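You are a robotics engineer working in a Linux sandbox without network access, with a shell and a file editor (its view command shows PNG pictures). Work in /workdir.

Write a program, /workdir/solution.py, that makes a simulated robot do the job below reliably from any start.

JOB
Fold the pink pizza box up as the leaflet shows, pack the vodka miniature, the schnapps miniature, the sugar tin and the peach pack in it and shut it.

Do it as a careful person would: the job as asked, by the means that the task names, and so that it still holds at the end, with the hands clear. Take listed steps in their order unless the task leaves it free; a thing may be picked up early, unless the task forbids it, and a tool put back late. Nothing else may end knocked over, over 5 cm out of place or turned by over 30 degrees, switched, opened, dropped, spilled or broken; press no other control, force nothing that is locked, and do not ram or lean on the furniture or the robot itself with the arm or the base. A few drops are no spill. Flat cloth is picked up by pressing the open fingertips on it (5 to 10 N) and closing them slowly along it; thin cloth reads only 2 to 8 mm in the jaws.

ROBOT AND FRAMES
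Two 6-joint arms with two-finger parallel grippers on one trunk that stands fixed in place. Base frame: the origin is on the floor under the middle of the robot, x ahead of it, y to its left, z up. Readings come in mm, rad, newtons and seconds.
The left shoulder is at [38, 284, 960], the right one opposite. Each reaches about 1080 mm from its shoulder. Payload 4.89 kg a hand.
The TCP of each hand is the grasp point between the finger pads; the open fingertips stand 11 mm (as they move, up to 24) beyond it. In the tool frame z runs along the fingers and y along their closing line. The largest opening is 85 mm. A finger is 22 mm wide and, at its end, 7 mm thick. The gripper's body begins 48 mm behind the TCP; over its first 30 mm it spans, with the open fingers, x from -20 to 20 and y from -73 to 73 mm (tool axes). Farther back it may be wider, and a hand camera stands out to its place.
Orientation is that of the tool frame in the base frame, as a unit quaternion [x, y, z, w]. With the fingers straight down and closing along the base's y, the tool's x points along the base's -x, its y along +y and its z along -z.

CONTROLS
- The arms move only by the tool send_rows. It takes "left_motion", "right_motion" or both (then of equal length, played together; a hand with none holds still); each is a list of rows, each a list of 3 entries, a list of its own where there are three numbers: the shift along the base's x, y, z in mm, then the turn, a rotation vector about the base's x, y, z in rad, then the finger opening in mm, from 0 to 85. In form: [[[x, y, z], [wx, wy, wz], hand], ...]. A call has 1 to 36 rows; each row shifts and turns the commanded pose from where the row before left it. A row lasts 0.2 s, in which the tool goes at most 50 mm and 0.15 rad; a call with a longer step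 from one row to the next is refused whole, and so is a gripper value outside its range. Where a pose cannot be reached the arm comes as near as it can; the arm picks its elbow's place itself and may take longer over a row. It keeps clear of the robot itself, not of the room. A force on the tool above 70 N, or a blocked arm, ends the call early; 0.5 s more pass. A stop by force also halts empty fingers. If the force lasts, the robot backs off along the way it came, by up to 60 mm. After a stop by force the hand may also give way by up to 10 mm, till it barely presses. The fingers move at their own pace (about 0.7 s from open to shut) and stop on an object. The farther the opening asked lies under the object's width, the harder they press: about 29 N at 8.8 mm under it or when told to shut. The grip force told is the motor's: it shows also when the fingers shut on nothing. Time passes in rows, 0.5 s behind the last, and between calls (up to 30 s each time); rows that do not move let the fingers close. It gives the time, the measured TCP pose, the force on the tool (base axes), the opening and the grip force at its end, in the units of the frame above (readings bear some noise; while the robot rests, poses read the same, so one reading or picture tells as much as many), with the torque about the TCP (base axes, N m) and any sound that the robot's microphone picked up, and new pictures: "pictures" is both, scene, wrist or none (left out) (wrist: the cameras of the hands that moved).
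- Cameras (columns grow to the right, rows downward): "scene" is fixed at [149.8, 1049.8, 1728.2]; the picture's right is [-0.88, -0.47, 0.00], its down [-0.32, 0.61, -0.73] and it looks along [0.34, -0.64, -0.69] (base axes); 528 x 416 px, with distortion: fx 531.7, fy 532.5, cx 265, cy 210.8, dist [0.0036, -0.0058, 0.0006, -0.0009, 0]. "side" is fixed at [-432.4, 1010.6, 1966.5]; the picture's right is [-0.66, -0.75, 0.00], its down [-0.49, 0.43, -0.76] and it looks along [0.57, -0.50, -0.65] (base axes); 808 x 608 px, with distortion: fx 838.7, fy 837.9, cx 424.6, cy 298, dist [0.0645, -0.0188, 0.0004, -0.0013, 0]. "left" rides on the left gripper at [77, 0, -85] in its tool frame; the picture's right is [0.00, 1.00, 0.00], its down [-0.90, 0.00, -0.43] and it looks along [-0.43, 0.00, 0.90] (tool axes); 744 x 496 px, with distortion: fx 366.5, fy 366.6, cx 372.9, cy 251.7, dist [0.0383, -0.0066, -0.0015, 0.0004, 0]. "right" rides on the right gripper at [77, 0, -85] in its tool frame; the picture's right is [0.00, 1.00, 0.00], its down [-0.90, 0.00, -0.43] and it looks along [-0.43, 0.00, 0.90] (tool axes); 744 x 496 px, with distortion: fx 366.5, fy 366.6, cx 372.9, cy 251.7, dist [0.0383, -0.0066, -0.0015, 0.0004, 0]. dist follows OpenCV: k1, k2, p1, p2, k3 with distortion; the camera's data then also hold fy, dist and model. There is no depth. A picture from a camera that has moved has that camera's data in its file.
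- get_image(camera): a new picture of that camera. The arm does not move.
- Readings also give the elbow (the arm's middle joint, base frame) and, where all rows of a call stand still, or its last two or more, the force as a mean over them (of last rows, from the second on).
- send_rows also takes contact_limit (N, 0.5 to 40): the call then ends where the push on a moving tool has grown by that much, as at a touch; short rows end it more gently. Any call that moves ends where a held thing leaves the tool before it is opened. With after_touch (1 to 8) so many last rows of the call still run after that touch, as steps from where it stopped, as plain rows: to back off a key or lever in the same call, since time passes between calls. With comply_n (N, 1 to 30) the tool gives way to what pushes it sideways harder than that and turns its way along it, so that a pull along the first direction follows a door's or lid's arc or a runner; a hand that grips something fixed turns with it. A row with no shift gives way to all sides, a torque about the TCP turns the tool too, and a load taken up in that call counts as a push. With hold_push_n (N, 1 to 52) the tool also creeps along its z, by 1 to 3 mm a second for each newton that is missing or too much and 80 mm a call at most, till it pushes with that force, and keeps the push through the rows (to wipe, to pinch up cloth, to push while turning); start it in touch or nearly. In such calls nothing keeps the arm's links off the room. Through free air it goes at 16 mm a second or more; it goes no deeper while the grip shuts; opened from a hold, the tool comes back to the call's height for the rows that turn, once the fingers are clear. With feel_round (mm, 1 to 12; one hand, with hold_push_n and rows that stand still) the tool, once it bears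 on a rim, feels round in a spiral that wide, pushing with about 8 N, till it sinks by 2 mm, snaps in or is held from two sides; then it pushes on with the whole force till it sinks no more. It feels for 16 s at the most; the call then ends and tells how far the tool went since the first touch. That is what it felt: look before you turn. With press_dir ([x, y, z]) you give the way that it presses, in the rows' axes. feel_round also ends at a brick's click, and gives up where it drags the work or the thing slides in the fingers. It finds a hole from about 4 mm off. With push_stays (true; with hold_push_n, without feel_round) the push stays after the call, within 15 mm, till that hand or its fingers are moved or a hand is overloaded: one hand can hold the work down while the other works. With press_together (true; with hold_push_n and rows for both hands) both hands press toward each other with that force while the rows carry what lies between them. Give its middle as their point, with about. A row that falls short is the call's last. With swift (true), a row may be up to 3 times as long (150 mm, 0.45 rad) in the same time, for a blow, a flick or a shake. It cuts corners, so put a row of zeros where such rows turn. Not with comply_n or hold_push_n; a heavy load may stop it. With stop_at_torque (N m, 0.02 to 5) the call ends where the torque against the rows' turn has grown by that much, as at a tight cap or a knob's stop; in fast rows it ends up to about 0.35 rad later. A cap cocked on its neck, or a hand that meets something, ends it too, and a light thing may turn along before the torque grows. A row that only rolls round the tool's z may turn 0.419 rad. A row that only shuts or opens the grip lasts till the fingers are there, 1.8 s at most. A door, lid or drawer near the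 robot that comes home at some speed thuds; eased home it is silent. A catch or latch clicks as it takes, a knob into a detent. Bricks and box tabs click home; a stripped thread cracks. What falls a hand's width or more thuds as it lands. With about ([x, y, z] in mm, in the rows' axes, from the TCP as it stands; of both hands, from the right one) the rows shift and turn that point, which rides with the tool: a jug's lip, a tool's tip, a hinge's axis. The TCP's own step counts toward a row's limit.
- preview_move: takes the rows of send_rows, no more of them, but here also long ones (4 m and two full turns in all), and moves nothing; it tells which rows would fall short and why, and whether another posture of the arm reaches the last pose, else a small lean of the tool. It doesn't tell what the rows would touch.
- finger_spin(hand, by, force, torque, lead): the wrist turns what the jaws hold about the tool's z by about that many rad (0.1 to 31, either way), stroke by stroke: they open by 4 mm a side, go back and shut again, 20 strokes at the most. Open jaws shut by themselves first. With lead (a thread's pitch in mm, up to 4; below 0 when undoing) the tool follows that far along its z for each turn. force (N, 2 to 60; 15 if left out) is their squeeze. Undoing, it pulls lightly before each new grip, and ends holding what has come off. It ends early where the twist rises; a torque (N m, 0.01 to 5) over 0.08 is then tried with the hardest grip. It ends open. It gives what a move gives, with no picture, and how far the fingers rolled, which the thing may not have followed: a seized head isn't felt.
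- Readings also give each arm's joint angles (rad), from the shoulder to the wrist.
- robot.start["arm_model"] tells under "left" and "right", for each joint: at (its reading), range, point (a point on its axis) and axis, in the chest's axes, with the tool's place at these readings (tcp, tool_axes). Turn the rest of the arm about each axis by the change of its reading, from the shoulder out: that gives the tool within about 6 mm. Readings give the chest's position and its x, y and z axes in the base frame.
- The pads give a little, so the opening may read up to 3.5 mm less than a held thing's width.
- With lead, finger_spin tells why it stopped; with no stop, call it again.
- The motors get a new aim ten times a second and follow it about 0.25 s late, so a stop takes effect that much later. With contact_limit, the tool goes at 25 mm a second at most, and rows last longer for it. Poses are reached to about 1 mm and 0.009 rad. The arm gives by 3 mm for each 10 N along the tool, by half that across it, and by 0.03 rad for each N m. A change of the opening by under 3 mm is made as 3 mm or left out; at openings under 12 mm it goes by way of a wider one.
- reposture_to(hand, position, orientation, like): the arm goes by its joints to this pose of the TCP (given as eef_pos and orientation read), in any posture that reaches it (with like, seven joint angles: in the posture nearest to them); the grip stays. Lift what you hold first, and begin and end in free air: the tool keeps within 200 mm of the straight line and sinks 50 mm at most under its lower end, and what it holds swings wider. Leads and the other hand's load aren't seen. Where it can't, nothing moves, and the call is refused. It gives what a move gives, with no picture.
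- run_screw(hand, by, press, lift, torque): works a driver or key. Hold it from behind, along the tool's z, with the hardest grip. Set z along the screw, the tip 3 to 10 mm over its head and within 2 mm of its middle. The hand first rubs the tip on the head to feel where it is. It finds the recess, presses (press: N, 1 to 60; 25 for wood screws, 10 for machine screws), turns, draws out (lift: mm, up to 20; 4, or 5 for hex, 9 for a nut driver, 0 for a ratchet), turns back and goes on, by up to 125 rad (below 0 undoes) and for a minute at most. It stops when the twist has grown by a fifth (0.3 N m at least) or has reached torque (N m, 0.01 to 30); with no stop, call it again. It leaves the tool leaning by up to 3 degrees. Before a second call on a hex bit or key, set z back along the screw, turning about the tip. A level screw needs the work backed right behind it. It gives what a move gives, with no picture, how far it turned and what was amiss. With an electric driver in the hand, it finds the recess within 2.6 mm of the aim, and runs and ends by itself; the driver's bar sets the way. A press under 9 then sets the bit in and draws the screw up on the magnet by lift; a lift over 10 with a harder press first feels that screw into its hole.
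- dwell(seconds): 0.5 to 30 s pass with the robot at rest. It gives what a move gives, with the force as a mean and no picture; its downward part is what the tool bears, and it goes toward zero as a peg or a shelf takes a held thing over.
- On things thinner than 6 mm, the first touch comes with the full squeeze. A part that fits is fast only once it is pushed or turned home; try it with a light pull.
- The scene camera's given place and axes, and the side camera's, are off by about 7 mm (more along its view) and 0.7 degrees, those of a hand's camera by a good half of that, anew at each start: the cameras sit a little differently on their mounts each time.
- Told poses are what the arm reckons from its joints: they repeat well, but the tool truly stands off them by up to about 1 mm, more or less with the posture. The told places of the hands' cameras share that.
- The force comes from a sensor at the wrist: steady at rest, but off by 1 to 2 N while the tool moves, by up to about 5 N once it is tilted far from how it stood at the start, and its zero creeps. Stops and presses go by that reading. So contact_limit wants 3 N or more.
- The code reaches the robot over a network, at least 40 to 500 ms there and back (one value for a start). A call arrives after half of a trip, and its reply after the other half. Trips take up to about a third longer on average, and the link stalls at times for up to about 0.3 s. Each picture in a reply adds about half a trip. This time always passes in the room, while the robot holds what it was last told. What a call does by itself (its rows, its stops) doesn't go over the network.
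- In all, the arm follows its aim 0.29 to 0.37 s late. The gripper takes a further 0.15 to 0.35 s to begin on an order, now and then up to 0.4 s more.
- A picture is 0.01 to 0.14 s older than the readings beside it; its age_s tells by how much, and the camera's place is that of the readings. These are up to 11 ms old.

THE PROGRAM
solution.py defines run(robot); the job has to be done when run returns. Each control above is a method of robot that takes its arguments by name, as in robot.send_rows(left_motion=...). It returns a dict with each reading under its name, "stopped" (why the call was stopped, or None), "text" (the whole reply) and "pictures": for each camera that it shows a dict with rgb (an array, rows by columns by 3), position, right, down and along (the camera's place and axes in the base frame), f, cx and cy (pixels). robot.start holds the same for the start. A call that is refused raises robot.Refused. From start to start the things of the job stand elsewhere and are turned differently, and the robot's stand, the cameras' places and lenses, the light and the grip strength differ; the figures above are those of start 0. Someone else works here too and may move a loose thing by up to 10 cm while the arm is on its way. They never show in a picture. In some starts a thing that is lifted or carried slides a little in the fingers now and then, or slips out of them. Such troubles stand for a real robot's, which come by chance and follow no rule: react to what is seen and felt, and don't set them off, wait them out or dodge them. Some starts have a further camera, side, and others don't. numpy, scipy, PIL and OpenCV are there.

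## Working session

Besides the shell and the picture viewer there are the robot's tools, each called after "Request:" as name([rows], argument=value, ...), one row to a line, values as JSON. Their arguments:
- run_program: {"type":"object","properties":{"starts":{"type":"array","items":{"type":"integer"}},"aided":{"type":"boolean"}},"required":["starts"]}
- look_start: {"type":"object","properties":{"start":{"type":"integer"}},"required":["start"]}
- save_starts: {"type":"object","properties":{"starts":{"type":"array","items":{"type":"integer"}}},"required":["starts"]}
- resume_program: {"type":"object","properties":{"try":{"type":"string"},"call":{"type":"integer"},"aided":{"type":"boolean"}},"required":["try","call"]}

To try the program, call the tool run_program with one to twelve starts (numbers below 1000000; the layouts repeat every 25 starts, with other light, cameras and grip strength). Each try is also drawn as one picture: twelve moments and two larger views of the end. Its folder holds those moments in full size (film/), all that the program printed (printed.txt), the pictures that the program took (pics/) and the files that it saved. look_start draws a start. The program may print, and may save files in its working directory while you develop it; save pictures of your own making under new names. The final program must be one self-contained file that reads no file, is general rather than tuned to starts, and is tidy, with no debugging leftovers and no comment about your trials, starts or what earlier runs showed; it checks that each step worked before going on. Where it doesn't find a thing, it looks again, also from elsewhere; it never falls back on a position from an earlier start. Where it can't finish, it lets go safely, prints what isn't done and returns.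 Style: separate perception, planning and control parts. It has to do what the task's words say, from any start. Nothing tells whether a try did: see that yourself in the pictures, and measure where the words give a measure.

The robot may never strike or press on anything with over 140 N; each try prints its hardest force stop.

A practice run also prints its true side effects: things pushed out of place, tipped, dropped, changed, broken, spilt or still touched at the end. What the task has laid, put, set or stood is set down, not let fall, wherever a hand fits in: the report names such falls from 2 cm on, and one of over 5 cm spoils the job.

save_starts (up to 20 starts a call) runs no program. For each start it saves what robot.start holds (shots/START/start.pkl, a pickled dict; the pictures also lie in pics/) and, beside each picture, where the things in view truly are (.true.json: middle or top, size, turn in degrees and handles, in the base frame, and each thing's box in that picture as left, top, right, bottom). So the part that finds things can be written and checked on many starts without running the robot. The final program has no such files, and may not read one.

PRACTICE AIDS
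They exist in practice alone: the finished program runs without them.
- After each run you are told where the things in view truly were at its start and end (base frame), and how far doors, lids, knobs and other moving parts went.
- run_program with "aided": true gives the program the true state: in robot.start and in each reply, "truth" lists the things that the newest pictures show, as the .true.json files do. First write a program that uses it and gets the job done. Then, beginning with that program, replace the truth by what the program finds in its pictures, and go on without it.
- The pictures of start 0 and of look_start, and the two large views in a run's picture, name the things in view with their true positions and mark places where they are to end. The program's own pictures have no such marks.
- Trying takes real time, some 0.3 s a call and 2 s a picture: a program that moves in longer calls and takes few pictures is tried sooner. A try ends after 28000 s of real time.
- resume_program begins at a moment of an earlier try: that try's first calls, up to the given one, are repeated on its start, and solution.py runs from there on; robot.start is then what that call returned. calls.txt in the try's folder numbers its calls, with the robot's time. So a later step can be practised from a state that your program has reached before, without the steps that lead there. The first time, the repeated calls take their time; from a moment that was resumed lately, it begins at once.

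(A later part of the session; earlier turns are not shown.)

Request:
run_program(starts=[0], aided=true)

```text
start 0: the program ran to its end; ended at 143 s after 54 calls; force stops 0; side effects: kit box is still touched; picture: runs/013_start0/film.png
truly, at the start (base frame, mm): pink pizza box middle [626.0, 184.0, 741.0], turned 46.0 degrees; vodka miniature middle [709.0, -117.0, 750.0], turned 136.0 degrees; pink pizza box inside top [625.0, 185.0, 743.0], turned 46.0 degrees; schnapps miniature middle [769.0, -263.0, 750.0], turned 128.0 degrees; sugar tin middle [922.0, -61.0, 750.0], turned -158.0 degrees; peach pack middle [816.0, -144.0, 750.0], turned 95.0 degrees; pink pizza box front wall middle [709.0, 102.0, 741.0], turned to -0.0 degrees (shut 90.0, open 0.0); pink pizza box right side middle [715.0, 274.0, 741.0], turned to 0.0 degrees (shut 90.0, open 0.0); pink pizza box wall top middle [729.0, 83.0, 741.0], turned to -0.0 degrees (shut 90.0, open 0.0); pink pizza box right front ear middle [798.0, 191.0, 741.0], turned to -0.0 degrees (shut 90.0, open 0.0); pink pizza box inner wall middle [749.0, 64.0, 741.0], turned to 0.0 degrees (shut 90.0, open 0.0); pink pizza box back wall middle [543.0, 265.0, 741.0], turned to -0.0 degrees (shut 90.0, open 0.0); pink pizza box left side middle [538.0, 94.0, 741.0], turned to 0.0 degrees (shut 90.0, open 0.0); pink pizza box right back ear middle [632.0, 355.0, 741.0], turned to 0.0 degrees (shut 90.0, open 0.0); pink pizza box left front ear middle [622.0, 12.0, 741.0], turned to -0.0 degrees (shut 90.0, open 0.0); leaflet middle [906.0, 353.0, 873.0], turned -60.0 degrees
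truly, at the end (base frame, mm): pink pizza box middle [628.0, 187.0, 741.0], turned 45.0 degrees; vodka miniature middle [709.0, -117.0, 750.0], turned 136.0 degrees; pink pizza box inside top [627.0, 188.0, 743.0], turned 45.0 degrees; schnapps miniature middle [769.0, -263.0, 750.0], turned 128.0 degrees; sugar tin middle [922.0, -61.0, 750.0], turned -158.0 degrees; peach pack middle [816.0, -144.0, 750.0], turned 95.0 degrees; pink pizza box back wall middle [545.0, 268.0, 741.0], turned to 0.0 degrees (shut 90.0, open 0.0); pink pizza box left front ear middle [639.0, 64.0, 772.0], turned to 77.8 degrees (shut 90.0, open 0.0); pink pizza box right back ear middle [621.0, 344.0, 765.0], turned to -0.9 degrees (shut 90.0, open 0.0); pink pizza box left back ear middle [470.0, 192.0, 765.0], turned to 0.0 degrees (shut 90.0, open 0.0); pink pizza box right side middle [703.0, 262.0, 766.0], turned to 79.0 degrees (shut 90.0, open 0.0); pink pizza box left side middle [553.0, 110.0, 765.0], turned to 76.2 degrees (shut 90.0, open 0.0); pink pizza box lid middle [466.0, 346.0, 742.0], turned to -0.0 degrees (shut 90.0, open 0.0); pink pizza box front wall middle [711.0, 105.0, 742.0], turned to 0.0 degrees (shut 90.0, open 0.0); pink pizza box wall top middle [731.0, 86.0, 742.0], turned to -0.0 degrees (shut 90.0, open 0.0); pink pizza box inner wall middle [750.0, 66.0, 742.0], turned to -0.0 degrees (shut 90.0, open 0.0)
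truly, parts that move: pink pizza box front wall turns from 90 (shut) to 0 (open) degrees: -0 at the start, -0 to -0 on the way, 0 at the end; pink pizza box right side turns from 90 (shut) to 0 (open) degrees: 0 at the start, 0 to 136.6 on the way, 79 at the end; pink pizza box wall top turns from 90 (shut) to 0 (open) degrees: -0 at the start, -0 to -0 on the way, -0 at the end; pink pizza box right front ear turns from 90 (shut) to 0 (open) degrees: -0 at the start, -4.3 to 135.1 on the way, 79.7 at the end; pink pizza box inner wall turns from 90 (shut) to 0 (open) degrees: 0 at the start, 0 to 0 on the way, -0 at the end; pink pizza box back wall turns from 90 (shut) to 0 (open) degrees: -0 at the start, -0 to -0 on the way, 0 at the end; pink pizza box left side turns from 90 (shut) to 0 (open) degrees: 0 at the start, 0 to 132.3 on the way, 76.2 at the end; pink pizza box right back ear turns from 90 (shut) to 0 (open) degrees: 0 at the start, -4.3 to 0 on the way, -0.9 at the end
 -0.5   0.8] e[0. 0. 0.] g85.2 FL [-0.1  0.3  2.7] FR [-0.8  2.8 40.6] box [-1.  0.  1.] -0 t0 LS=78.6 RS=5.6
32 t=74.8 second L [135.2   0.1  31.6] e[ 1.3  0.1 -2.2] g85.2 FL [ 5.8 -2.2 -1. ] FR [-2.   2.7 41.4] box [-1.  0.  1.] -0 t0 LS=78.6 RS=45.6
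33 t=77.9 over L [74.  -0.1 28. ] e[ 1.7 -0.1  1.9] g85.5 FL [3.7 1.8 5.9] FR [-1.8  2.6 40.9] box [-1.  0.  1.] -0 t0 LS=78.6 RS=135.9 RFE=-2.6 RBE=-2.6
34 t=81.9 dwell FL [3.  1.4 5.7] FR [-1.4  2.4 41.2] box [-1.  0.  1.] -0 t0 LS=78.6 RS=136.5 RFE=-4.1 RBE=-4.1
35 t=86.0 dwell FL [2.9 1.5 5.4] FR [-1.7  2.4 41. ] box [-1.  0.  1.] -0 t0 LS=78.6 RS=136.6 RFE=-4.3 RBE=-4.3
36 t=88.3 released L [134.7  -0.7 109.9] e[-0.4 -0.6 -0.7] g85.2 FL [-0.1 -1.1  0. ] FR [-1.5  2.4 41.3] box [-1.  0.  1.] -0 t0 LS=78.6 RS=80.5 RFE=-0.9 RBE=-0.9
39 t=93.8 ear L [  75.2 -124.5   25.5] e[-0.5  0.3 -0.5] g0.0 FL [ 1.9 -0.9  0. ] FR [-1.7  2.6 41. ] box [-1.  0.  1.] -0 t0 LS=78.6 RS=90.7 RFE=54.4 RBE=-0.9
40 t=96.5 ear L [ 64.3 -64.8  25.9] e[-0.5  0.6 -0.1] g0.0 FL [-0.1 -1.2  0.8] FR [-1.5  2.2 41. ] box [-1.  0.  1.] -0 t0 LS=78.6 RS=80.3 RFE=135.1 RBE=-0.9
41 t=105.0 dwell FL [-0.1 -1.4  0.7] FR [-1.5  2.2 41.1] box [-1.  0.  1.] -0 t0 LS=78.5 RS=80.3 RFE=134.9 RBE=-0.9
42 t=107.1 released L [  74.9 -124.2  105.6] e[-0.6  0.5 -0.3] g0.0 FL [ 0.2 -0.4  0.6] FR [-1.1  1.9 40.7] box [-1.  0.  1.] -0 t0 LS=78.5 RS=79.0 RFE=79.7 RBE=-0.9
43 t=108.4 up R [-58.4   0.9  87.8] e[-0.6 -0.1 -0.3] g0.0 FL [ 0.6 -0.5  0.6] FR [ 0.2  1.1 -0.6] box [-1. -0.  2.] -0 t0 LS=78.5 RS=79.0 RFE=79.7 RBE=-0.9
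47 t=116.4 hold L [ 9.7 74.7  7.2] e[0. 0. 0.] g0.0 FL [-3.   1.4 25.4] FR [ 0.   0.1 -0.4] box [-0. -0.  1.] -0 t0 LS=78.5 RS=79.0 RFE=79.7 RBE=-0.9
48 t=117.9 hold L [ 9.8 74.7  7.2] e[0. 0. 0.] g0.0 FL [-1.6 -2.1 25.1] FR [ 0.1 -0.1 -0.2] box [-0. -0.  1.] -0 t0 LS=78.5 RS=79.0 RFE=79.7 RBE=-0.9
51 t=122.6 ear R [ -76.3 -125.1   26.2] e[-0.8 -0.4  0.2] g0.0 FL [-1.2 -1.8 25.2] FR [-0.4 -0.6  0.6] box [1. 0. 1.] -0 t0 LS=87.3 RS=79.0 LFE=55.4 RFE=79.7? RBE=-0.9
52 t=125.3 ear R [-60.5 -69.8  26.5] e[-0.6 -0.3  0.5] g0.0 FL [-0.9 -1.8 25.1] FR [ 0.5 -0.5  0.2] box [1. 0. 1.] -0 t0 LS=78.7 RS=79.0 LFE=131.4 RFE=79.7? RBE=-0.9
53 t=140.8 dwell FL [-0.5 -1.5 24.8] FR [ 0.4 -0.4  0. ] box [1. 0. 1.] -0 t0 LS=78.4 RS=79.0 LFE=131.1 RFE=79.7? RBE=-0.9
54 t=143.1 released R [ -76.7 -124.3  106.4] e[-0.9  0.3  0.2] g0.0 FL [-0.5  0.4 25.2] FR [ 0.2 -0.1 -0.4] box [1. 0. 1.] -0 t0 LS=76.2 RS=79.0 LFE=77.8 RFE=79.7? RBE=-0.9
204.14184141159058
```

```bash
cd /workdir; head -c -2800 $(ls -d runs/*|tail -1)/printed.txt
```

```text
3 t=6.1 hold L [69.9 -0.3  4.4] e[0. 0. 0.] g0.0 FL [-6.3  6.  40. ] FR [-0.2 -0.2  0.3] box [0. 0. 1.] -1 t0 
4 t=7.6 hold L [69.9 -0.4  4.4] e[0. 0. 0.] g0.0 FL [-3.6  2.2 40.8] FR [ 0.1 -0.   0.1] box [0. 0. 1.] -1 t0 
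7 t=15.2 ! R [-155.3    0.1    1.5] e[0. 0. 0.] g85.2 FL [-3.4  2.2 40.6] FR [-1.1 -0.1  1.8] box [-0.  0.  1.] -1 t0 
8 t=17.0 ! R [-149.4   -0.2    1.2] e[0. 0. 0.] g85.2 FL [-3.3  1.7 40.8] FR [-2.1 -0.1  1.4] box [-0.  0.  1.] -1 t0 
9 t=20.1 first R [-143.9   -0.    18. ] e[0. 0. 0.] g85.5 FL [ 2.4  0.1 39.2] FR [-12.9  -0.4  -1. ] box [ 2. -1.  1.] -1 t0 LS=20.4
10 t=21.6 down R [-151.    -0.2    2.8] e[ 0.2  0.1 -0.5] g85.2 FL [ 2.   0.4 40. ] FR [-0.  -0.1  0.7] box [ 2. -1.  1.] -1 t0 LS=3.9
11 t=23.1 ! R [-147.5    0.1    1.6] e[0. 0. 0.] g85.2 FL [ 2.3  0.5 39.4] FR [-2.3  0.2  0.4] box [ 2. -1.  1.] -1 t0 LS=3.4
12 t=26.0 second R [-133.9    0.1   33.8] e[-1.8  0.1 -0.4] g85.5 FL [ 2.3  0.5 39.5] FR [-7.3 -0.6 -0.5] box [ 2. -1.  1.] -1 t0 LS=44.9
13 t=29.1 over R [-74.1  -0.2  29.8] e[-3.7 -0.2  3.3] g84.3 FL [12.2 -1.2 38.7] FR [-25.9  -0.2  11.7] box [ 3. -1.  1.] -1 t0 LS=132.2
14 t=33.1 dwell FL [12.6 -1.2 38.7] FR [-25.5   0.   11.2] box [ 3. -1.  1.] -1 t0 LS=132.3
15 t=37.2 dwell FL [13.4 -1.  38.6] FR [-25.2   0.2  11. ] box [4. 0. 1.] -1 t0 LS=132.3
16 t=41.3 dwell FL [13.6 -0.8 38.6] FR [-24.5   0.2  10.5] box [4. 0. 1.] -1 t0 LS=132.3
17 t=45.4 dwell FL [14.1 -1.  38.4] FR [-24.3   0.1  10.2] box [4. 0. 1.] -1 t0 LS=132.3
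18 t=47.6 released R [-133.5    0.6  111.3] e[0.1 0.5 0. ] g85.2 FL [ 6.9  1.6 40.2] FR [-0.1  0.1 -0.4] box [4. 0. 1.] -1 t0 LS=78.6
19 t=48.9 up L [67.5  2.  90.9] e[-0.1  0.1 -0. ] g0.0 FL [-0.  -0.6  0.1] FR [-0.4  0.1 -0.1] box [3. 1. 2.] -1 t0 LS=78.6
23 t=57.6 hold R [-54.3   0.2   7.8] e[0. 0. 0.] g0.0 FL [ 0.3 -0.4  0.4] FR [-9.6  1.9 40. ] box [0. 0. 1.] -0 t0 LS=78.6
24 t=59.0 hold R [-54.3   0.3   7.9] e[0. 0. 0.] g0.0 FL [ 0.1 -0.6  0.5] FR [ 0.4  2.6 40.9] box [ 1. -0.  1.] -0 t0 LS=78.6
27 t=64.1 ! L [155.8   0.2   1.1] e[0. 0. 0.] g85.2 FL [-0.  -0.1  0.8] FR [ 0.6  2.5 40.4] box [ 0. -0.  1.] -0 t0 LS=78.6
28 t=65.9 ! L [150.1  -0.3   1. ] e[0. 0. 0.] g85.2 FL [ 2.5 -1.1  1.5] FR [ 0.   2.8 40.6] box [-1.  0.  1.] -0 t0 LS=78
```

```bash
cd /workdir; ls; ls dev runs; cat dev/lib0.py; echo ------; cat dev/common.py; echo -----; cat dev/mont.py; echo ----; diff dev/lib0.py solution.py
```

```text
dev
pics
runs
shots
solution.py
start0
dev:
common.py
lib0.py
m.png
m2.png
mont.py

runs:
003_start18
004_start4
005_start0
006_start0
007_start0
008_start0
009_start0
010_start0
011_start0
012_start0
013_start0
import numpy as np, cv2, json, pickle, time
from scipy.spatial.transform import Rotation as Rot, Slerp
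np.set_printoptions(precision=1, suppress=True, linewidth=200)
H=('left','right')
def unit(v):
    v=np.asarray(v,float); return v/np.linalg.norm(v)
def rot(axis,deg): return Rot.from_rotvec(unit(axis)*np.radians(deg)).as_matrix()
X,Y,Z=np.eye(3)
def dirv(deg): return np.array([np.cos(np.radians(deg)),np.sin(np.radians(deg)),0])
def ori(cam,lean=0,toward=0):
    """camera side (tool x) azimuth; the wrist leans by lean toward azimuth"""
    x=dirv(cam); R=np.c_[x,np.cross(-Z,x),-Z]
    return rot(np.cross(Z,dirv(toward)),lean)@R
CAM_P=np.array([77.,0,-85]); CAM_R=np.array([[0,1,0],[-0.9028,0,-0.43],[-0.43,0,0.9028]]).T
def tool_for_cam(pos,along,down):
    a=unit(along); d=unit(np.array(down)-a*np.dot(a,down)); r=np.cross(d,a)
    R=np.c_[r,d,a]@CAM_R.T
    R=Rot.from_matrix(R).as_matrix()
    return np.array(pos)-R@CAM_P,R
SHORT={'left side':'LS','right side':'RS','left front ear':'LFE','right front ear':'RFE','left back ear':'LBE','right back ear':'RBE','front wall':'FW','wall top':'WT','inner wall':'IW','back wall':'BW','lid':'LID','left lid wing':'LW','right lid wing':'RW','lid flap':'FL'}
class Rig:
    def __init__(s,robot):
        s.r=robot; s.last=robot.start; s.T={}; s.p={}; s.R={}; s.n=0
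        s.sync(); s.g={h:float(np.clip(s.last[h+'_grip_width'],0,85)) for h in H}
        for h in H:
            if s.g[h]<3: s.g[h]=0.
        s.note(robot.start)
        if 'pink pizza box' not in s.T: s.pic('side'); s.pic('scene')
        s.frame()
    def frame(s):
        b=s.T['pink pizza box']; s.c=np.array(b['centre'][:2]+[740.]); s.yaw=b['yaw']
        P={'front wall':(0,-91.5),'back wall':(0,91.5),'left side':(-101.5,0),'right side':(101.5,0)}
        pr=[(0j,complex(*b['centre'][:2]))]+[(complex(*v),complex(*s.T['pink pizza box '+k]['pivot'][:2])) for k,v in P.items() if 'pink pizza box '+k in s.fresh]
        if len(pr)>2:
            a,c=np.array(pr).T; r=((c-c.mean())*np.conj(a-a.mean())).sum(); r/=abs(r); t=c.mean()-r*a.mean(); s.c=np.array([t.real,t.imag,740.]); s.yaw=np.degrees(np.angle(r))
        s.B=rot(Z,s.yaw)
    def pic(s,cam):
        o=s.r.get_image(camera=cam); s.note(o); return o
    def note(s,o):
        if 'left_eef_pos' in o: s.last=o
        s.fresh=[]
        for x in o.get('truth') or []: s.T[x['name']]=x; s.fresh.append(x['name'])
    def sync(s,hs=H):
        for h in hs:
            s.p[h]=np.array(s.last[h+'_eef_pos'],float); s.R[h]=Rot.from_quat(s.last[h+'_orientation']).as_matrix()
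    def state(s):
        b=s.T['pink pizza box']
        return f"box {((np.array(b['centre'])-s.c)@s.B).round()} {b['yaw']-s.yaw:.0f} t{b['tilt']} "+' '.join(f"{v}={s.T['pink pizza box '+k]['now']:.1f}{'' if 'pink pizza box '+k in s.fresh else '?'}" for k,v in SHORT.items() if 'pink pizza box '+k in s.T and s.T['pink pizza box '+k]['now']**2>0.3)
    def at(s,h,tip=(0,0,0),cmd=False):
        if cmd: return (s.p[h]+s.R[h]@tip-s.c)@s.B
        R=Rot.from_quat(s.last[h+'_orientation']).as_matrix()
        return (np.array(s.last[h+'_eef_pos'])+R@tip-s.c)@s.B
    def rows(s,h,p,R,g,tip,step,turn,n=None):
        tip=np.array(tip,float); R0=s.R[h]; q0=s.p[h]+R0@tip
        q1=q0 if p is None else s.c+s.B@np.array(p,float); R=R0 if R is None else s.B@R; g=s.g[h] if g is None else g
        w=Rot.from_matrix(R@R0.T).as_rotvec()
        n=n or max(1,int(np.ceil(np.linalg.norm(q1-q0)/step)),int(np.ceil(np.linalg.norm(w)/turn)))
        out=[]
        for i in range(1,n+1):
            Ri=Rot.from_rotvec(w*i/n).as_matrix()@R0; pi=q0+(q1-q0)*i/n-Ri@tip
            out.append([list(map(float,pi-s.p[h])),list(map(float,w/n)),float(g)]); s.p[h]=pi; s.R[h]=Ri
        s.g[h]=g
        return out
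    def send(s,rows,tips,tag='',free=False,**kw):
        n=max(len(r) for r in rows.values())
        for h,r in rows.items(): r+= [[[0,0,0],[0,0,0],s.g[h]]]*(n-len(r))
        pics=kw.pop('pictures',None)
        for i in range(0,n,36):
            k=dict(kw)
            if pics and i+36>=n: k['pictures']=pics
            o=s.r.send_rows(**{h+'_motion':r[i:i+36] for h,r in rows.items()},**k); s.note(o); s.n+=1
            extra=[l for l in o['text'].split('\n') if not l.startswith(('time_s','left_','right_','chest','left joints allow','right joints allow'))]
            extra=[x for x in extra if 'as much as was asked' not in x]
            if extra: print('   TEXT',extra)
            if o['stopped'] or 'hold_push_n' in kw or 'comply_n' in kw: s.sync(rows)
            elif free and i+36>=n:
                for h in rows:
                    e=np.array(o[h+'_eef_pos'])-s.p[h]; s.p[h]=s.p[h]+np.where(abs(e)>1.4,e,0.3*e)
            if o['stopped']: break
        if tag or not free: print(f"{s.n} t={o['time_s']} {tag}{'!' if o['stopped'] else ''}",' '.join(f"{h[0].upper()} {s.at(h,tips[h])} e{s.at(h,tips[h])-s.at(h,tips[h],True)} g{o[h+'_grip_width']}" for h in rows),'FL',np.array(o['left_force'])@s.B,'FR',np.array(o['right_force'])@s.B,s.state())
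        return o
    def go(s,h,p=None,R=None,g=None,tip=(0,0,0),step=40,turn=0.14,wait=0,**kw):
        return s.path(h,[(p,R,g)],tip,step,turn,wait,**kw)
    def path(s,h,pts,tip=(0,0,0),step=40,turn=0.14,wait=0,**kw):
        rows=[]
        for pt in pts:
            p,R,g=(tuple(pt)+(None,None))[:3] if isinstance(pt,tuple) else (pt,None,None)
            rows+=s.rows(h,p,R,g,tip,step,turn)
        rows+=[[[0,0,0],[0,0,0],float(s.g[h])]]*wait
        return s.send({h:rows},{h:tip},**kw)
    def dwell(s,t):
        o=s.r.dwell(seconds=t); s.note(o); s.n+=1; print(f"{s.n} t={o['time_s']} dwell",'FL',np.array(o['left_force'])@s.B,'FR',np.array(o['right_force'])@s.B,s.state()); return o
SHUT=np.array([0,0,24.])

def ext(w): return 23.9-56.88+np.sqrt(57.15**2-(w/2-5.5)**2)
def pad(R,u,w):
    return np.array([0,np.sign(R[:,1]@u)*w/2,ext(w)])
def V(x,y,z=0.): return np.array([x,y,z],float)
def up(g,h,z=110):
    p=g.at(h,SHUT,True); g.go(h,[p[0],p[1],z],tip=SHUT,free=True,tag='up')
def hold(g,h,p,R,f=35,z=3):
    g.frame()
    g.go(h,V(*p,110),R,0,tip=SHUT,free=True)
    low=11*abs(R[2,0])+7*abs(R[2,1])
    o=g.go(h,V(*p,z+2+low),tip=SHUT,free=True); f0=np.array(o[h+'_force'])
    o=g.go(h,tip=SHUT,wait=7,hold_push_n=f,push_stays=True,press_dir=[0,0,-1],tag='hold')
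    d=(np.array(o[h+'_force'])-f0)@g.B/3.5; d[2]=0
    g.go(h,g.at(h,SHUT,True)+d,tip=SHUT,wait=3,hold_push_n=f,push_stays=True,press_dir=[0,0,-1],tag='hold')
def arcpt(h,u,a,r,off=1.5):
    a=np.radians(a); return h+u*(r*np.cos(a)+off*np.sin(a))+Z*(1.5+r*np.sin(a)-off*np.cos(a))
def lift(g,hand,h,az,L,cam,first=22,to=45,F=18,w=85,tilt=5):
    g.frame()
    u=dirv(az); R=ori(cam,tilt,az); tip=pad(R,u,w); h=V(*h)
    g.go(hand,h+u*(L+5)+Z*110,R,w,tip=tip,free=True)
    g.go(hand,h+u*(L+5)+Z*4,tip=tip,free=True)
    g.go(hand,h+u*(L+5)-Z*3,tip=tip,step=2,contact_limit=3)
    z=g.at(hand,tip)[2]; h=h+Z*(z-0.3)
    g.go(hand,arcpt(h,u,0,L-8),tip=tip,step=2,contact_limit=5)
    h=h+u*((g.at(hand,tip)-h)@u-L)
    g.path(hand,[arcpt(h,u,0,L)]*5+[arcpt(h,u,a,L) for a in np.linspace(0,first,8)[1:]],tip=tip,hold_push_n=F,press_dir=list(map(float,-g.B@u)),push_stays=True,tag='first')
    g.path(hand,[arcpt(h,u,first/2,L+7),arcpt(h,u,0,L+7)],tip=tip,step=8,tag='down',free=True)
    g.go(hand,arcpt(h,u,0,L-8),tip=tip,step=2,contact_limit=4)
    h=h+u*((g.at(hand,tip)-h)@u-L)
    o=g.path(hand,[arcpt(h,u,0,L-3)]+[arcpt(h,u,a,L-3) for a in np.linspace(0,to,9)[1:]],tip=tip,step=8,wait=2,tag='second')
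    assert np.array(o[hand+'_force'])@g.B@u>2
    return h,u,tip
def over(g,hand,h,u,tip,L,top,t):
    r=0.75*L
    g.path(hand,[arcpt(h,u,a,r) for a in np.linspace(90,top,6)],tip=tip,step=8,wait=2,tag='over')
    for i in range(t//4): g.dwell(3.5)
    g.path(hand,[arcpt(h,u,a,r) for a in (115,90)]+[h+u*35+Z*(L-5),h+u*35+Z*110],tip=tip,step=20,free=True,tag='released')
def ear(g,hand,sx,sy,R,top,t,z=26,r=42):
    h=V(sx*103,sy*88.2,z)
    def P(a):
        a=np.radians(a); d=V(-sx*np.sin(a),sy*np.cos(a)); n=V(sx*np.cos(a),sy*np.sin(a))
        pts=np.array([[x,y,0] for x in(-11,11) for y in(-7,7)]+[[x,y,k] for x in(-10,10) for y in(-14,14) for k in(-8,-22)])@R.T
        return h+d*r+n*(1.5-(pts@n).min())
    g.go(hand,P(-22)+Z*80,R,0,tip=SHUT,free=True)
    g.go(hand,P(-22),tip=SHUT,free=True)
    g.path(hand,[P(a) for a in np.linspace(-10,60,7)],tip=SHUT,step=12,wait=2,tag='ear')
    g.path(hand,[P(a) for a in np.linspace(70,top,8)],tip=SHUT,step=12,wait=2,tag='ear')
    g.dwell(t)
    g.path(hand,[P(a) for a in np.linspace(top,60,5)[1:]]+[P(60)+Z*80],tip=SHUT,step=30,free=True,tag='released')
------
import json,pickle,glob,numpy as np,cv2
def truth(s):
    T={}
    for f in sorted(glob.glob(f'/workdir/shots/{s}/pics/*.true.json')):
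        for t in json.load(open(f))['things']:
            T[t['name']]=t
    return T
def start(s): return pickle.load(open(f'/workdir/shots/{s}/start.pkl','rb'))
def loadpic(path):
    c=json.load(open(path[:-4]+'.json')); c={k:(np.array(v,float) if isinstance(v,list) else v) for k,v in c.items()}
    c['rgb']=cv2.imread(path)[:,:,::-1].copy(); return c
def proj(c,P):
    P=np.asarray(P,float); d=P-c['position']; z=d@c['along']; x=d@c['right']/z; y=d@c['down']/z
    k1,k2,p1,p2,k3=c['dist']; r=x*x+y*y; f=1+k1*r+k2*r*r
    return np.stack([c['f']*(x*f+2*p1*x*y+p2*(r+2*x*x))+c['cx'],c['fy']*(y*f+p1*(r+2*y*y)+2*p2*x*y)+c['cy']],-1)
def Rz(a): return np.array([[np.cos(a),-np.sin(a),0],[np.sin(a),np.cos(a),0],[0,0,1]])
-----
import sys,cv2,glob,numpy as np,os
# usage: mont.py run-glob pattern cols width
run=sorted(glob.glob('/workdir/runs/'+sys.argv[1]+'*'))[-1]
fs=[]
for pat in sys.argv[2].split(','):
    if pat.startswith('-'): fs+=sorted(glob.glob(run+'/pics/*.png'))[int(pat):]
    elif '/' in pat: fs+=sorted(glob.glob(run+'/'+pat+'*.png'))
    else: fs+=sorted(glob.glob(run+'/pics/'+pat+'*.png'))
cols=int(sys.argv[3]) if len(sys.argv)>3 else 2; W=int(sys.argv[4]) if len(sys.argv)>4 else 640; Hh=W*2//3
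ims=[]
for f in fs:
    im=cv2.imread(f); k=min(W/im.shape[1],Hh/im.shape[0]); im=cv2.resize(im,None,fx=k,fy=k,interpolation=cv2.INTER_AREA if k<1 else cv2.INTER_CUBIC)
    c=np.zeros((Hh,W,3),'u1'); im=im[:Hh,:W]; c[:im.shape[0],:im.shape[1]]=im; cv2.putText(c,os.path.basename(f)[:-4],(4,14),0,0.5,(0,255,255)); ims.append(c)
while len(ims)%cols: ims.append(np.zeros((Hh,W,3),'u1'))
cv2.imwrite('/workdir/dev/m.png',np.vstack([np.hstack(ims[i:i+cols]) for i in range(0,len(ims),cols)]))
----
143a144,158
> def run(robot):
>     t0=time.time()
>     g=Rig(robot)
>     hold(g,'left',(70,0),ori(90,15,45),f=40)
>     h,u,tip=lift(g,'right',(-101.5,0),180,49,270)
>     over(g,'right',h,u,tip,49,142,16)
>     up(g,'left'); g.go('left',[110,20,130],ori(90),tip=SHUT,free=True)
>     hold(g,'right',(-55,0),ori(180,28,180),f=40)
>     h,u,tip=lift(g,'left',(101.5,0),0,49,90)
>     over(g,'left',h,u,tip,49,142,8)
>     ear(g,'left',1,-1,ori(45,5,45),140,8)
>     up(g,'right'); g.go('right',[-120,-130,130],ori(180,10,180),tip=SHUT,free=True)
>     hold(g,'left',(10,75),ori(90,25,90),f=25)
>     ear(g,'right',-1,-1,ori(180,10,180),140,15)
>     print(time.time()-t0)
```

```bash
cd /workdir; cat runs/013_start0/calls.txt | cut -c1-200; cat runs/013_start0/printed.txt | cut -c1-260; ls runs/013_start0 runs/013_start0/*
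```

```text
1 2.5 s send_rows
2 3.8 s send_rows
3 6.1 s send_rows
4 7.6 s send_rows
5 12.6 s send_rows
6 13.8 s send_rows
7 15.2 s send_rows
8 17.0 s send_rows
9 20.1 s send_rows
10 21.6 s send_rows
11 23.1 s send_rows
12 26.0 s send_rows
13 29.1 s send_rows
14 33.1 s dwell
15 37.2 s dwell
16 41.3 s dwell
17 45.4 s dwell
18 47.6 s send_rows
19 48.9 s send_rows
20 50.0 s send_rows
21 54.0 s send_rows
22 55.3 s send_rows
23 57.6 s send_rows
24 59.0 s send_rows
25 61.4 s send_rows
26 62.7 s send_rows
27 64.1 s send_rows
28 65.9 s send_rows
29 69.0 s send_rows
30 70.5 s send_rows
31 71.9 s send_rows
32 74.8 s send_rows
33 77.9 s send_rows
34 81.9 s dwell
35 86.0 s dwell
36 88.3 s send_rows
37 90.2 s send_rows
38 91.3 s send_rows
39 93.8 s send_rows
40 96.5 s send_rows
41 105.0 s dwell
42 107.1 s send_rows
43 108.4 s send_rows
44 109.9 s send_rows
45 112.0 s send_rows
46 114.2 s send_rows
47 116.4 s send_rows
48 117.9 s send_rows
49 118.8 s send_rows
50 120.1 s send_rows
51 122.6 s send_rows
52 125.3 s send_rows
53 140.8 s dwell
54 143.1 s send_rows
3 t=6.1 hold L [69.9 -0.3  4.4] e[0. 0. 0.] g0.0 FL [-6.3  6.  40. ] FR [-0.2 -0.2  0.3] box [0. 0. 1.] -1 t0 
4 t=7.6 hold L [69.9 -0.4  4.4] e[0. 0. 0.] g0.0 FL [-3.6  2.2 40.8] FR [ 0.1 -0.   0.1] box [0. 0. 1.] -1 t0 
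7 t=15.2 ! R [-155.3    0.1    1.5] e[0. 0. 0.] g85.2 FL [-3.4  2.2 40.6] FR [-1.1 -0.1  1.8] box [-0.  0.  1.] -1 t0 
8 t=17.0 ! R [-149.4   -0.2    1.2] e[0. 0. 0.] g85.2 FL [-3.3  1.7 40.8] FR [-2.1 -0.1  1.4] box [-0.  0.  1.] -1 t0 
9 t=20.1 first R [-143.9   -0.    18. ] e[0. 0. 0.] g85.5 FL [ 2.4  0.1 39.2] FR [-12.9  -0.4  -1. ] box [ 2. -1.  1.] -1 t0 LS=20.4
10 t=21.6 down R [-151.    -0.2    2.8] e[ 0.2  0.1 -0.5] g85.2 FL [ 2.   0.4 40. ] FR [-0.  -0.1  0.7] box [ 2. -1.  1.] -1 t0 LS=3.9
11 t=23.1 ! R [-147.5    0.1    1.6] e[0. 0. 0.] g85.2 FL [ 2.3  0.5 39.4] FR [-2.3  0.2  0.4] box [ 2. -1.  1.] -1 t0 LS=3.4
12 t=26.0 second R [-133.9    0.1   33.8] e[-1.8  0.1 -0.4] g85.5 FL [ 2.3  0.5 39.5] FR [-7.3 -0.6 -0.5] box [ 2. -1.  1.] -1 t0 LS=44.9
13 t=29.1 over R [-74.1  -0.2  29.8] e[-3.7 -0.2  3.3] g84.3 FL [12.2 -1.2 38.7] FR [-25.9  -0.2  11.7] box [ 3. -1.  1.] -1 t0 LS=132.2
14 t=33.1 dwell FL [12.6 -1.2 38.7] FR [-25.5   0.   11.2] box [ 3. -1.  1.] -1 t0 LS=132.3
15 t=37.2 dwell FL [13.4 -1.  38.6] FR [-25.2   0.2  11. ] box [4. 0. 1.] -1 t0 LS=132.3
16 t=41.3 dwell FL [13.6 -0.8 38.6] FR [-24.5   0.2  10.5] box [4. 0. 1.] -1 t0 LS=132.3
17 t=45.4 dwell FL [14.1 -1.  38.4] FR [-24.3   0.1  10.2] box [4. 0. 1.] -1 t0 LS=132.3
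18 t=47.6 released R [-133.5    0.6  111.3] e[0.1 0.5 0. ] g85.2 FL [ 6.9  1.6 40.2] FR [-0.1  0.1 -0.4] box [4. 0. 1.] -1 t0 LS=78.6
19 t=48.9 up L [67.5  2.  90.9] e[-0.1  0.1 -0. ] g0.0 FL [-0.  -0.6  0.1] FR [-0.4  0.1 -0.1] box [3. 1. 2.] -1 t0 LS=78.6
23 t=57.6 hold R [-54.3   0.2   7.8] e[0. 0. 0.] g0.0 FL [ 0.3 -0.4  0.4] FR [-9.6  1.9 40. ] box [0. 0. 1.] -0 t0 LS=78.6
24 t=59.0 hold R [-54.3   0.3   7.9] e[0. 0. 0.] g0.0 FL [ 0.1 -0.6  0.5] FR [ 0.4  2.6 40.9] box [ 1. -0.  1.] -0 t0 LS=78.6
27 t=64.1 ! L [155.8   0.2   1.1] e[0. 0. 0.] g85.2 FL [-0.  -0.1  0.8] FR [ 0.6  2.5 40.4] box [ 0. -0.  1.] -0 t0 LS=78.6
28 t=65.9 ! L [150.1  -0.3   1. ] e[0. 0. 0.] g85.2 FL [ 2.5 -1.1  1.5] FR [ 0.   2.8 40.6] box [-1.  0.  1.] -0 t0 LS=78.6
29 t=69.0 first L [144.7   0.8  20.2] e[0. 0. 0.] g85.5 FL [13.4 -1.  -0.1] FR [-1.5  3.  41.2] box [-1.  0.  1.] -0 t0 LS=78.6 RS=23.3
30 t=70.5 down L [151.6  -1.1   0.8] e[-0.1 -0.1 -0.1] g85.2 FL [-0.2 -1.1  2.6] FR [-1.3  2.6 41.2] box [-1.  0.  1.] -0 t0 LS=78.6 RS=5.6
31 t=71.9 ! L [149.3  -0.5   0.8] e[0. 0. 0.] g85.2 FL [-0.1  0.3  2.7] FR [-0.8  2.8 40.6] box [-1.  0.  1.] -0 t0 LS=78.6 RS=5.6
32 t=74.8 second L [135.2   0.1  31.6] e[ 1.3  0.1 -2.2] g85.2 FL [ 5.8 -2.2 -1. ] FR [-2.   2.7 41.4] box [-1.  0.  1.] -0 t0 LS=78.6 RS=45.6
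33 t=77.9 over L [74.  -0.1 28. ] e[ 1.7 -0.1  1.9] g85.5 FL [3.7 1.8 5.9] FR [-1.8  2.6 40.9] box [-1.  0.  1.] -0 t0 LS=78.6 RS=135.9 RFE=-2.6 RBE=-2.6
34 t=81.9 dwell FL [3.  1.4 5.7] FR [-1.4  2.4 41.2] box [-1.  0.  1.] -0 t0 LS=78.6 RS=136.5 RFE=-4.1 RBE=-4.1
35 t=86.0 dwell FL [2.9 1.5 5.4] FR [-1.7  2.4 41. ] box [-1.  0.  1.] -0 t0 LS=78.6 RS=136.6 RFE=-4.3 RBE=-4.3
36 t=88.3 released L [134.7  -0.7 109.9] e[-0.4 -0.6 -0.7] g85.2 FL [-0.1 -1.1  0. ] FR [-1.5  2.4 41.3] box [-1.  0.  1.] -0 t0 LS=78.6 RS=80.5 RFE=-0.9 RBE=-0.9
39 t=93.8 ear L [  75.2 -124.5   25.5] e[-0.5  0.3 -0.5] g0.0 FL [ 1.9 -0.9  0. ] FR [-1.7  2.6 41. ] box [-1.  0.  1.] -0 t0 LS=78.6 RS=90.7 RFE=54.4 RBE=-0.9
40 t=96.5 ear L [ 64.3 -64.8  25.9] e[-0.5  0.6 -0.1] g0.0 FL [-0.1 -1.2  0.8] FR [-1.5  2.2 41. ] box [-1.  0.  1.] -0 t0 LS=78.6 RS=80.3 RFE=135.1 RBE=-0.9
41 t=105.0 dwell FL [-0.1 -1.4  0.7] FR [-1.5  2.2 41.1] box [-1.  0.  1.] -0 t0 LS=78.5 RS=80.3 RFE=134.9 RBE=-0.9
42 t=107.1 released L [  74.9 -124.2  105.6] e[-0.6  0.5 -0.3] g0.0 FL [ 0.2 -0.4  0.6] FR [-1.1  1.9 40.7] box [-1.  0.  1.] -0 t0 LS=78.5 RS=79.0 RFE=79.7 RBE=-0.9
43 t=108.4 up R [-58.4   0.9  87.8] e[-0.6 -0.1 -0.3] g0.0 FL [ 0.6 -0.5  0.6] FR [ 0.2  1.1 -0.6] box [-1. -0.  2.] -0 t0 LS=78.5 RS=79.0 RFE=79.7 RBE=-0.9
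47 t=116.4 hold L [ 9.7 74.7  7.2] e[0. 0. 0.] g0.0 FL [-3.   1.4 25.4] FR [ 0.   0.1 -0.4] box [-0. -0.  1.] -0 t0 LS=78.5 RS=79.0 RFE=79.7 RBE=-0.9
48 t=117.9 hold L [ 9.8 74.7  7.2] e[0. 0. 0.] g0.0 FL [-1.6 -2.1 25.1] FR [ 0.1 -0.1 -0.2] box [-0. -0.  1.] -0 t0 LS=78.5 RS=79.0 RFE=79.7 RBE=-0.9
51 t=122.6 ear R [ -76.3 -125.1   26.2] e[-0.8 -0.4  0.2] g0.0 FL [-1.2 -1.8 25.2] FR [-0.4 -0.6  0.6] box [1. 0. 1.] -0 t0 LS=87.3 RS=79.0 LFE=55.4 RFE=79.7? RBE=-0.9
52 t=125.3 ear R [-60.5 -69.8  26.5] e[-0.6 -0.3  0.5] g0.0 FL [-0.9 -1.8 25.1] FR [ 0.5 -0.5  0.2] box [1. 0. 1.] -0 t0 LS=78.7 RS=79.0 LFE=131.4 RFE=79.7? RBE=-0.9
53 t=140.8 dwell FL [-0.5 -1.5 24.8] FR [ 0.4 -0.4  0. ] box [1. 0. 1.] -0 t0 LS=78.4 RS=79.0 LFE=131.1 RFE=79.7? RBE=-0.9
54 t=143.1 released R [ -76.7 -124.3  106.4] e[-0.9  0.3  0.2] g0.0 FL [-0.5  0.4 25.2] FR [ 0.2 -0.1 -0.4] box [1. 0. 1.] -0 t0 LS=76.2 RS=79.0 LFE=77.8 RFE=79.7? RBE=-0.9
204.14184141159058
runs/013_start0/calls.txt
runs/013_start0/film.png
runs/013_start0/printed.txt
runs/013_start0/solution.py

runs/013_start0:
calls.txt
film
film.png
pics
printed.txt
solution.py

runs/013_start0/film:
00_0s.png
01_13s.png
02_26s.png
03_41s.png
04_54s.png
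05_64s.png
06_70s.png
07_86s.png
08_96s.png
09_112s.png
10_125s.png
11_143s.png

runs/013_start0/pics:
000_left.json
000_left.png
000_right.json
000_right.png
000_scene.json
000_scene.png
000_side.json
000_side.png
```

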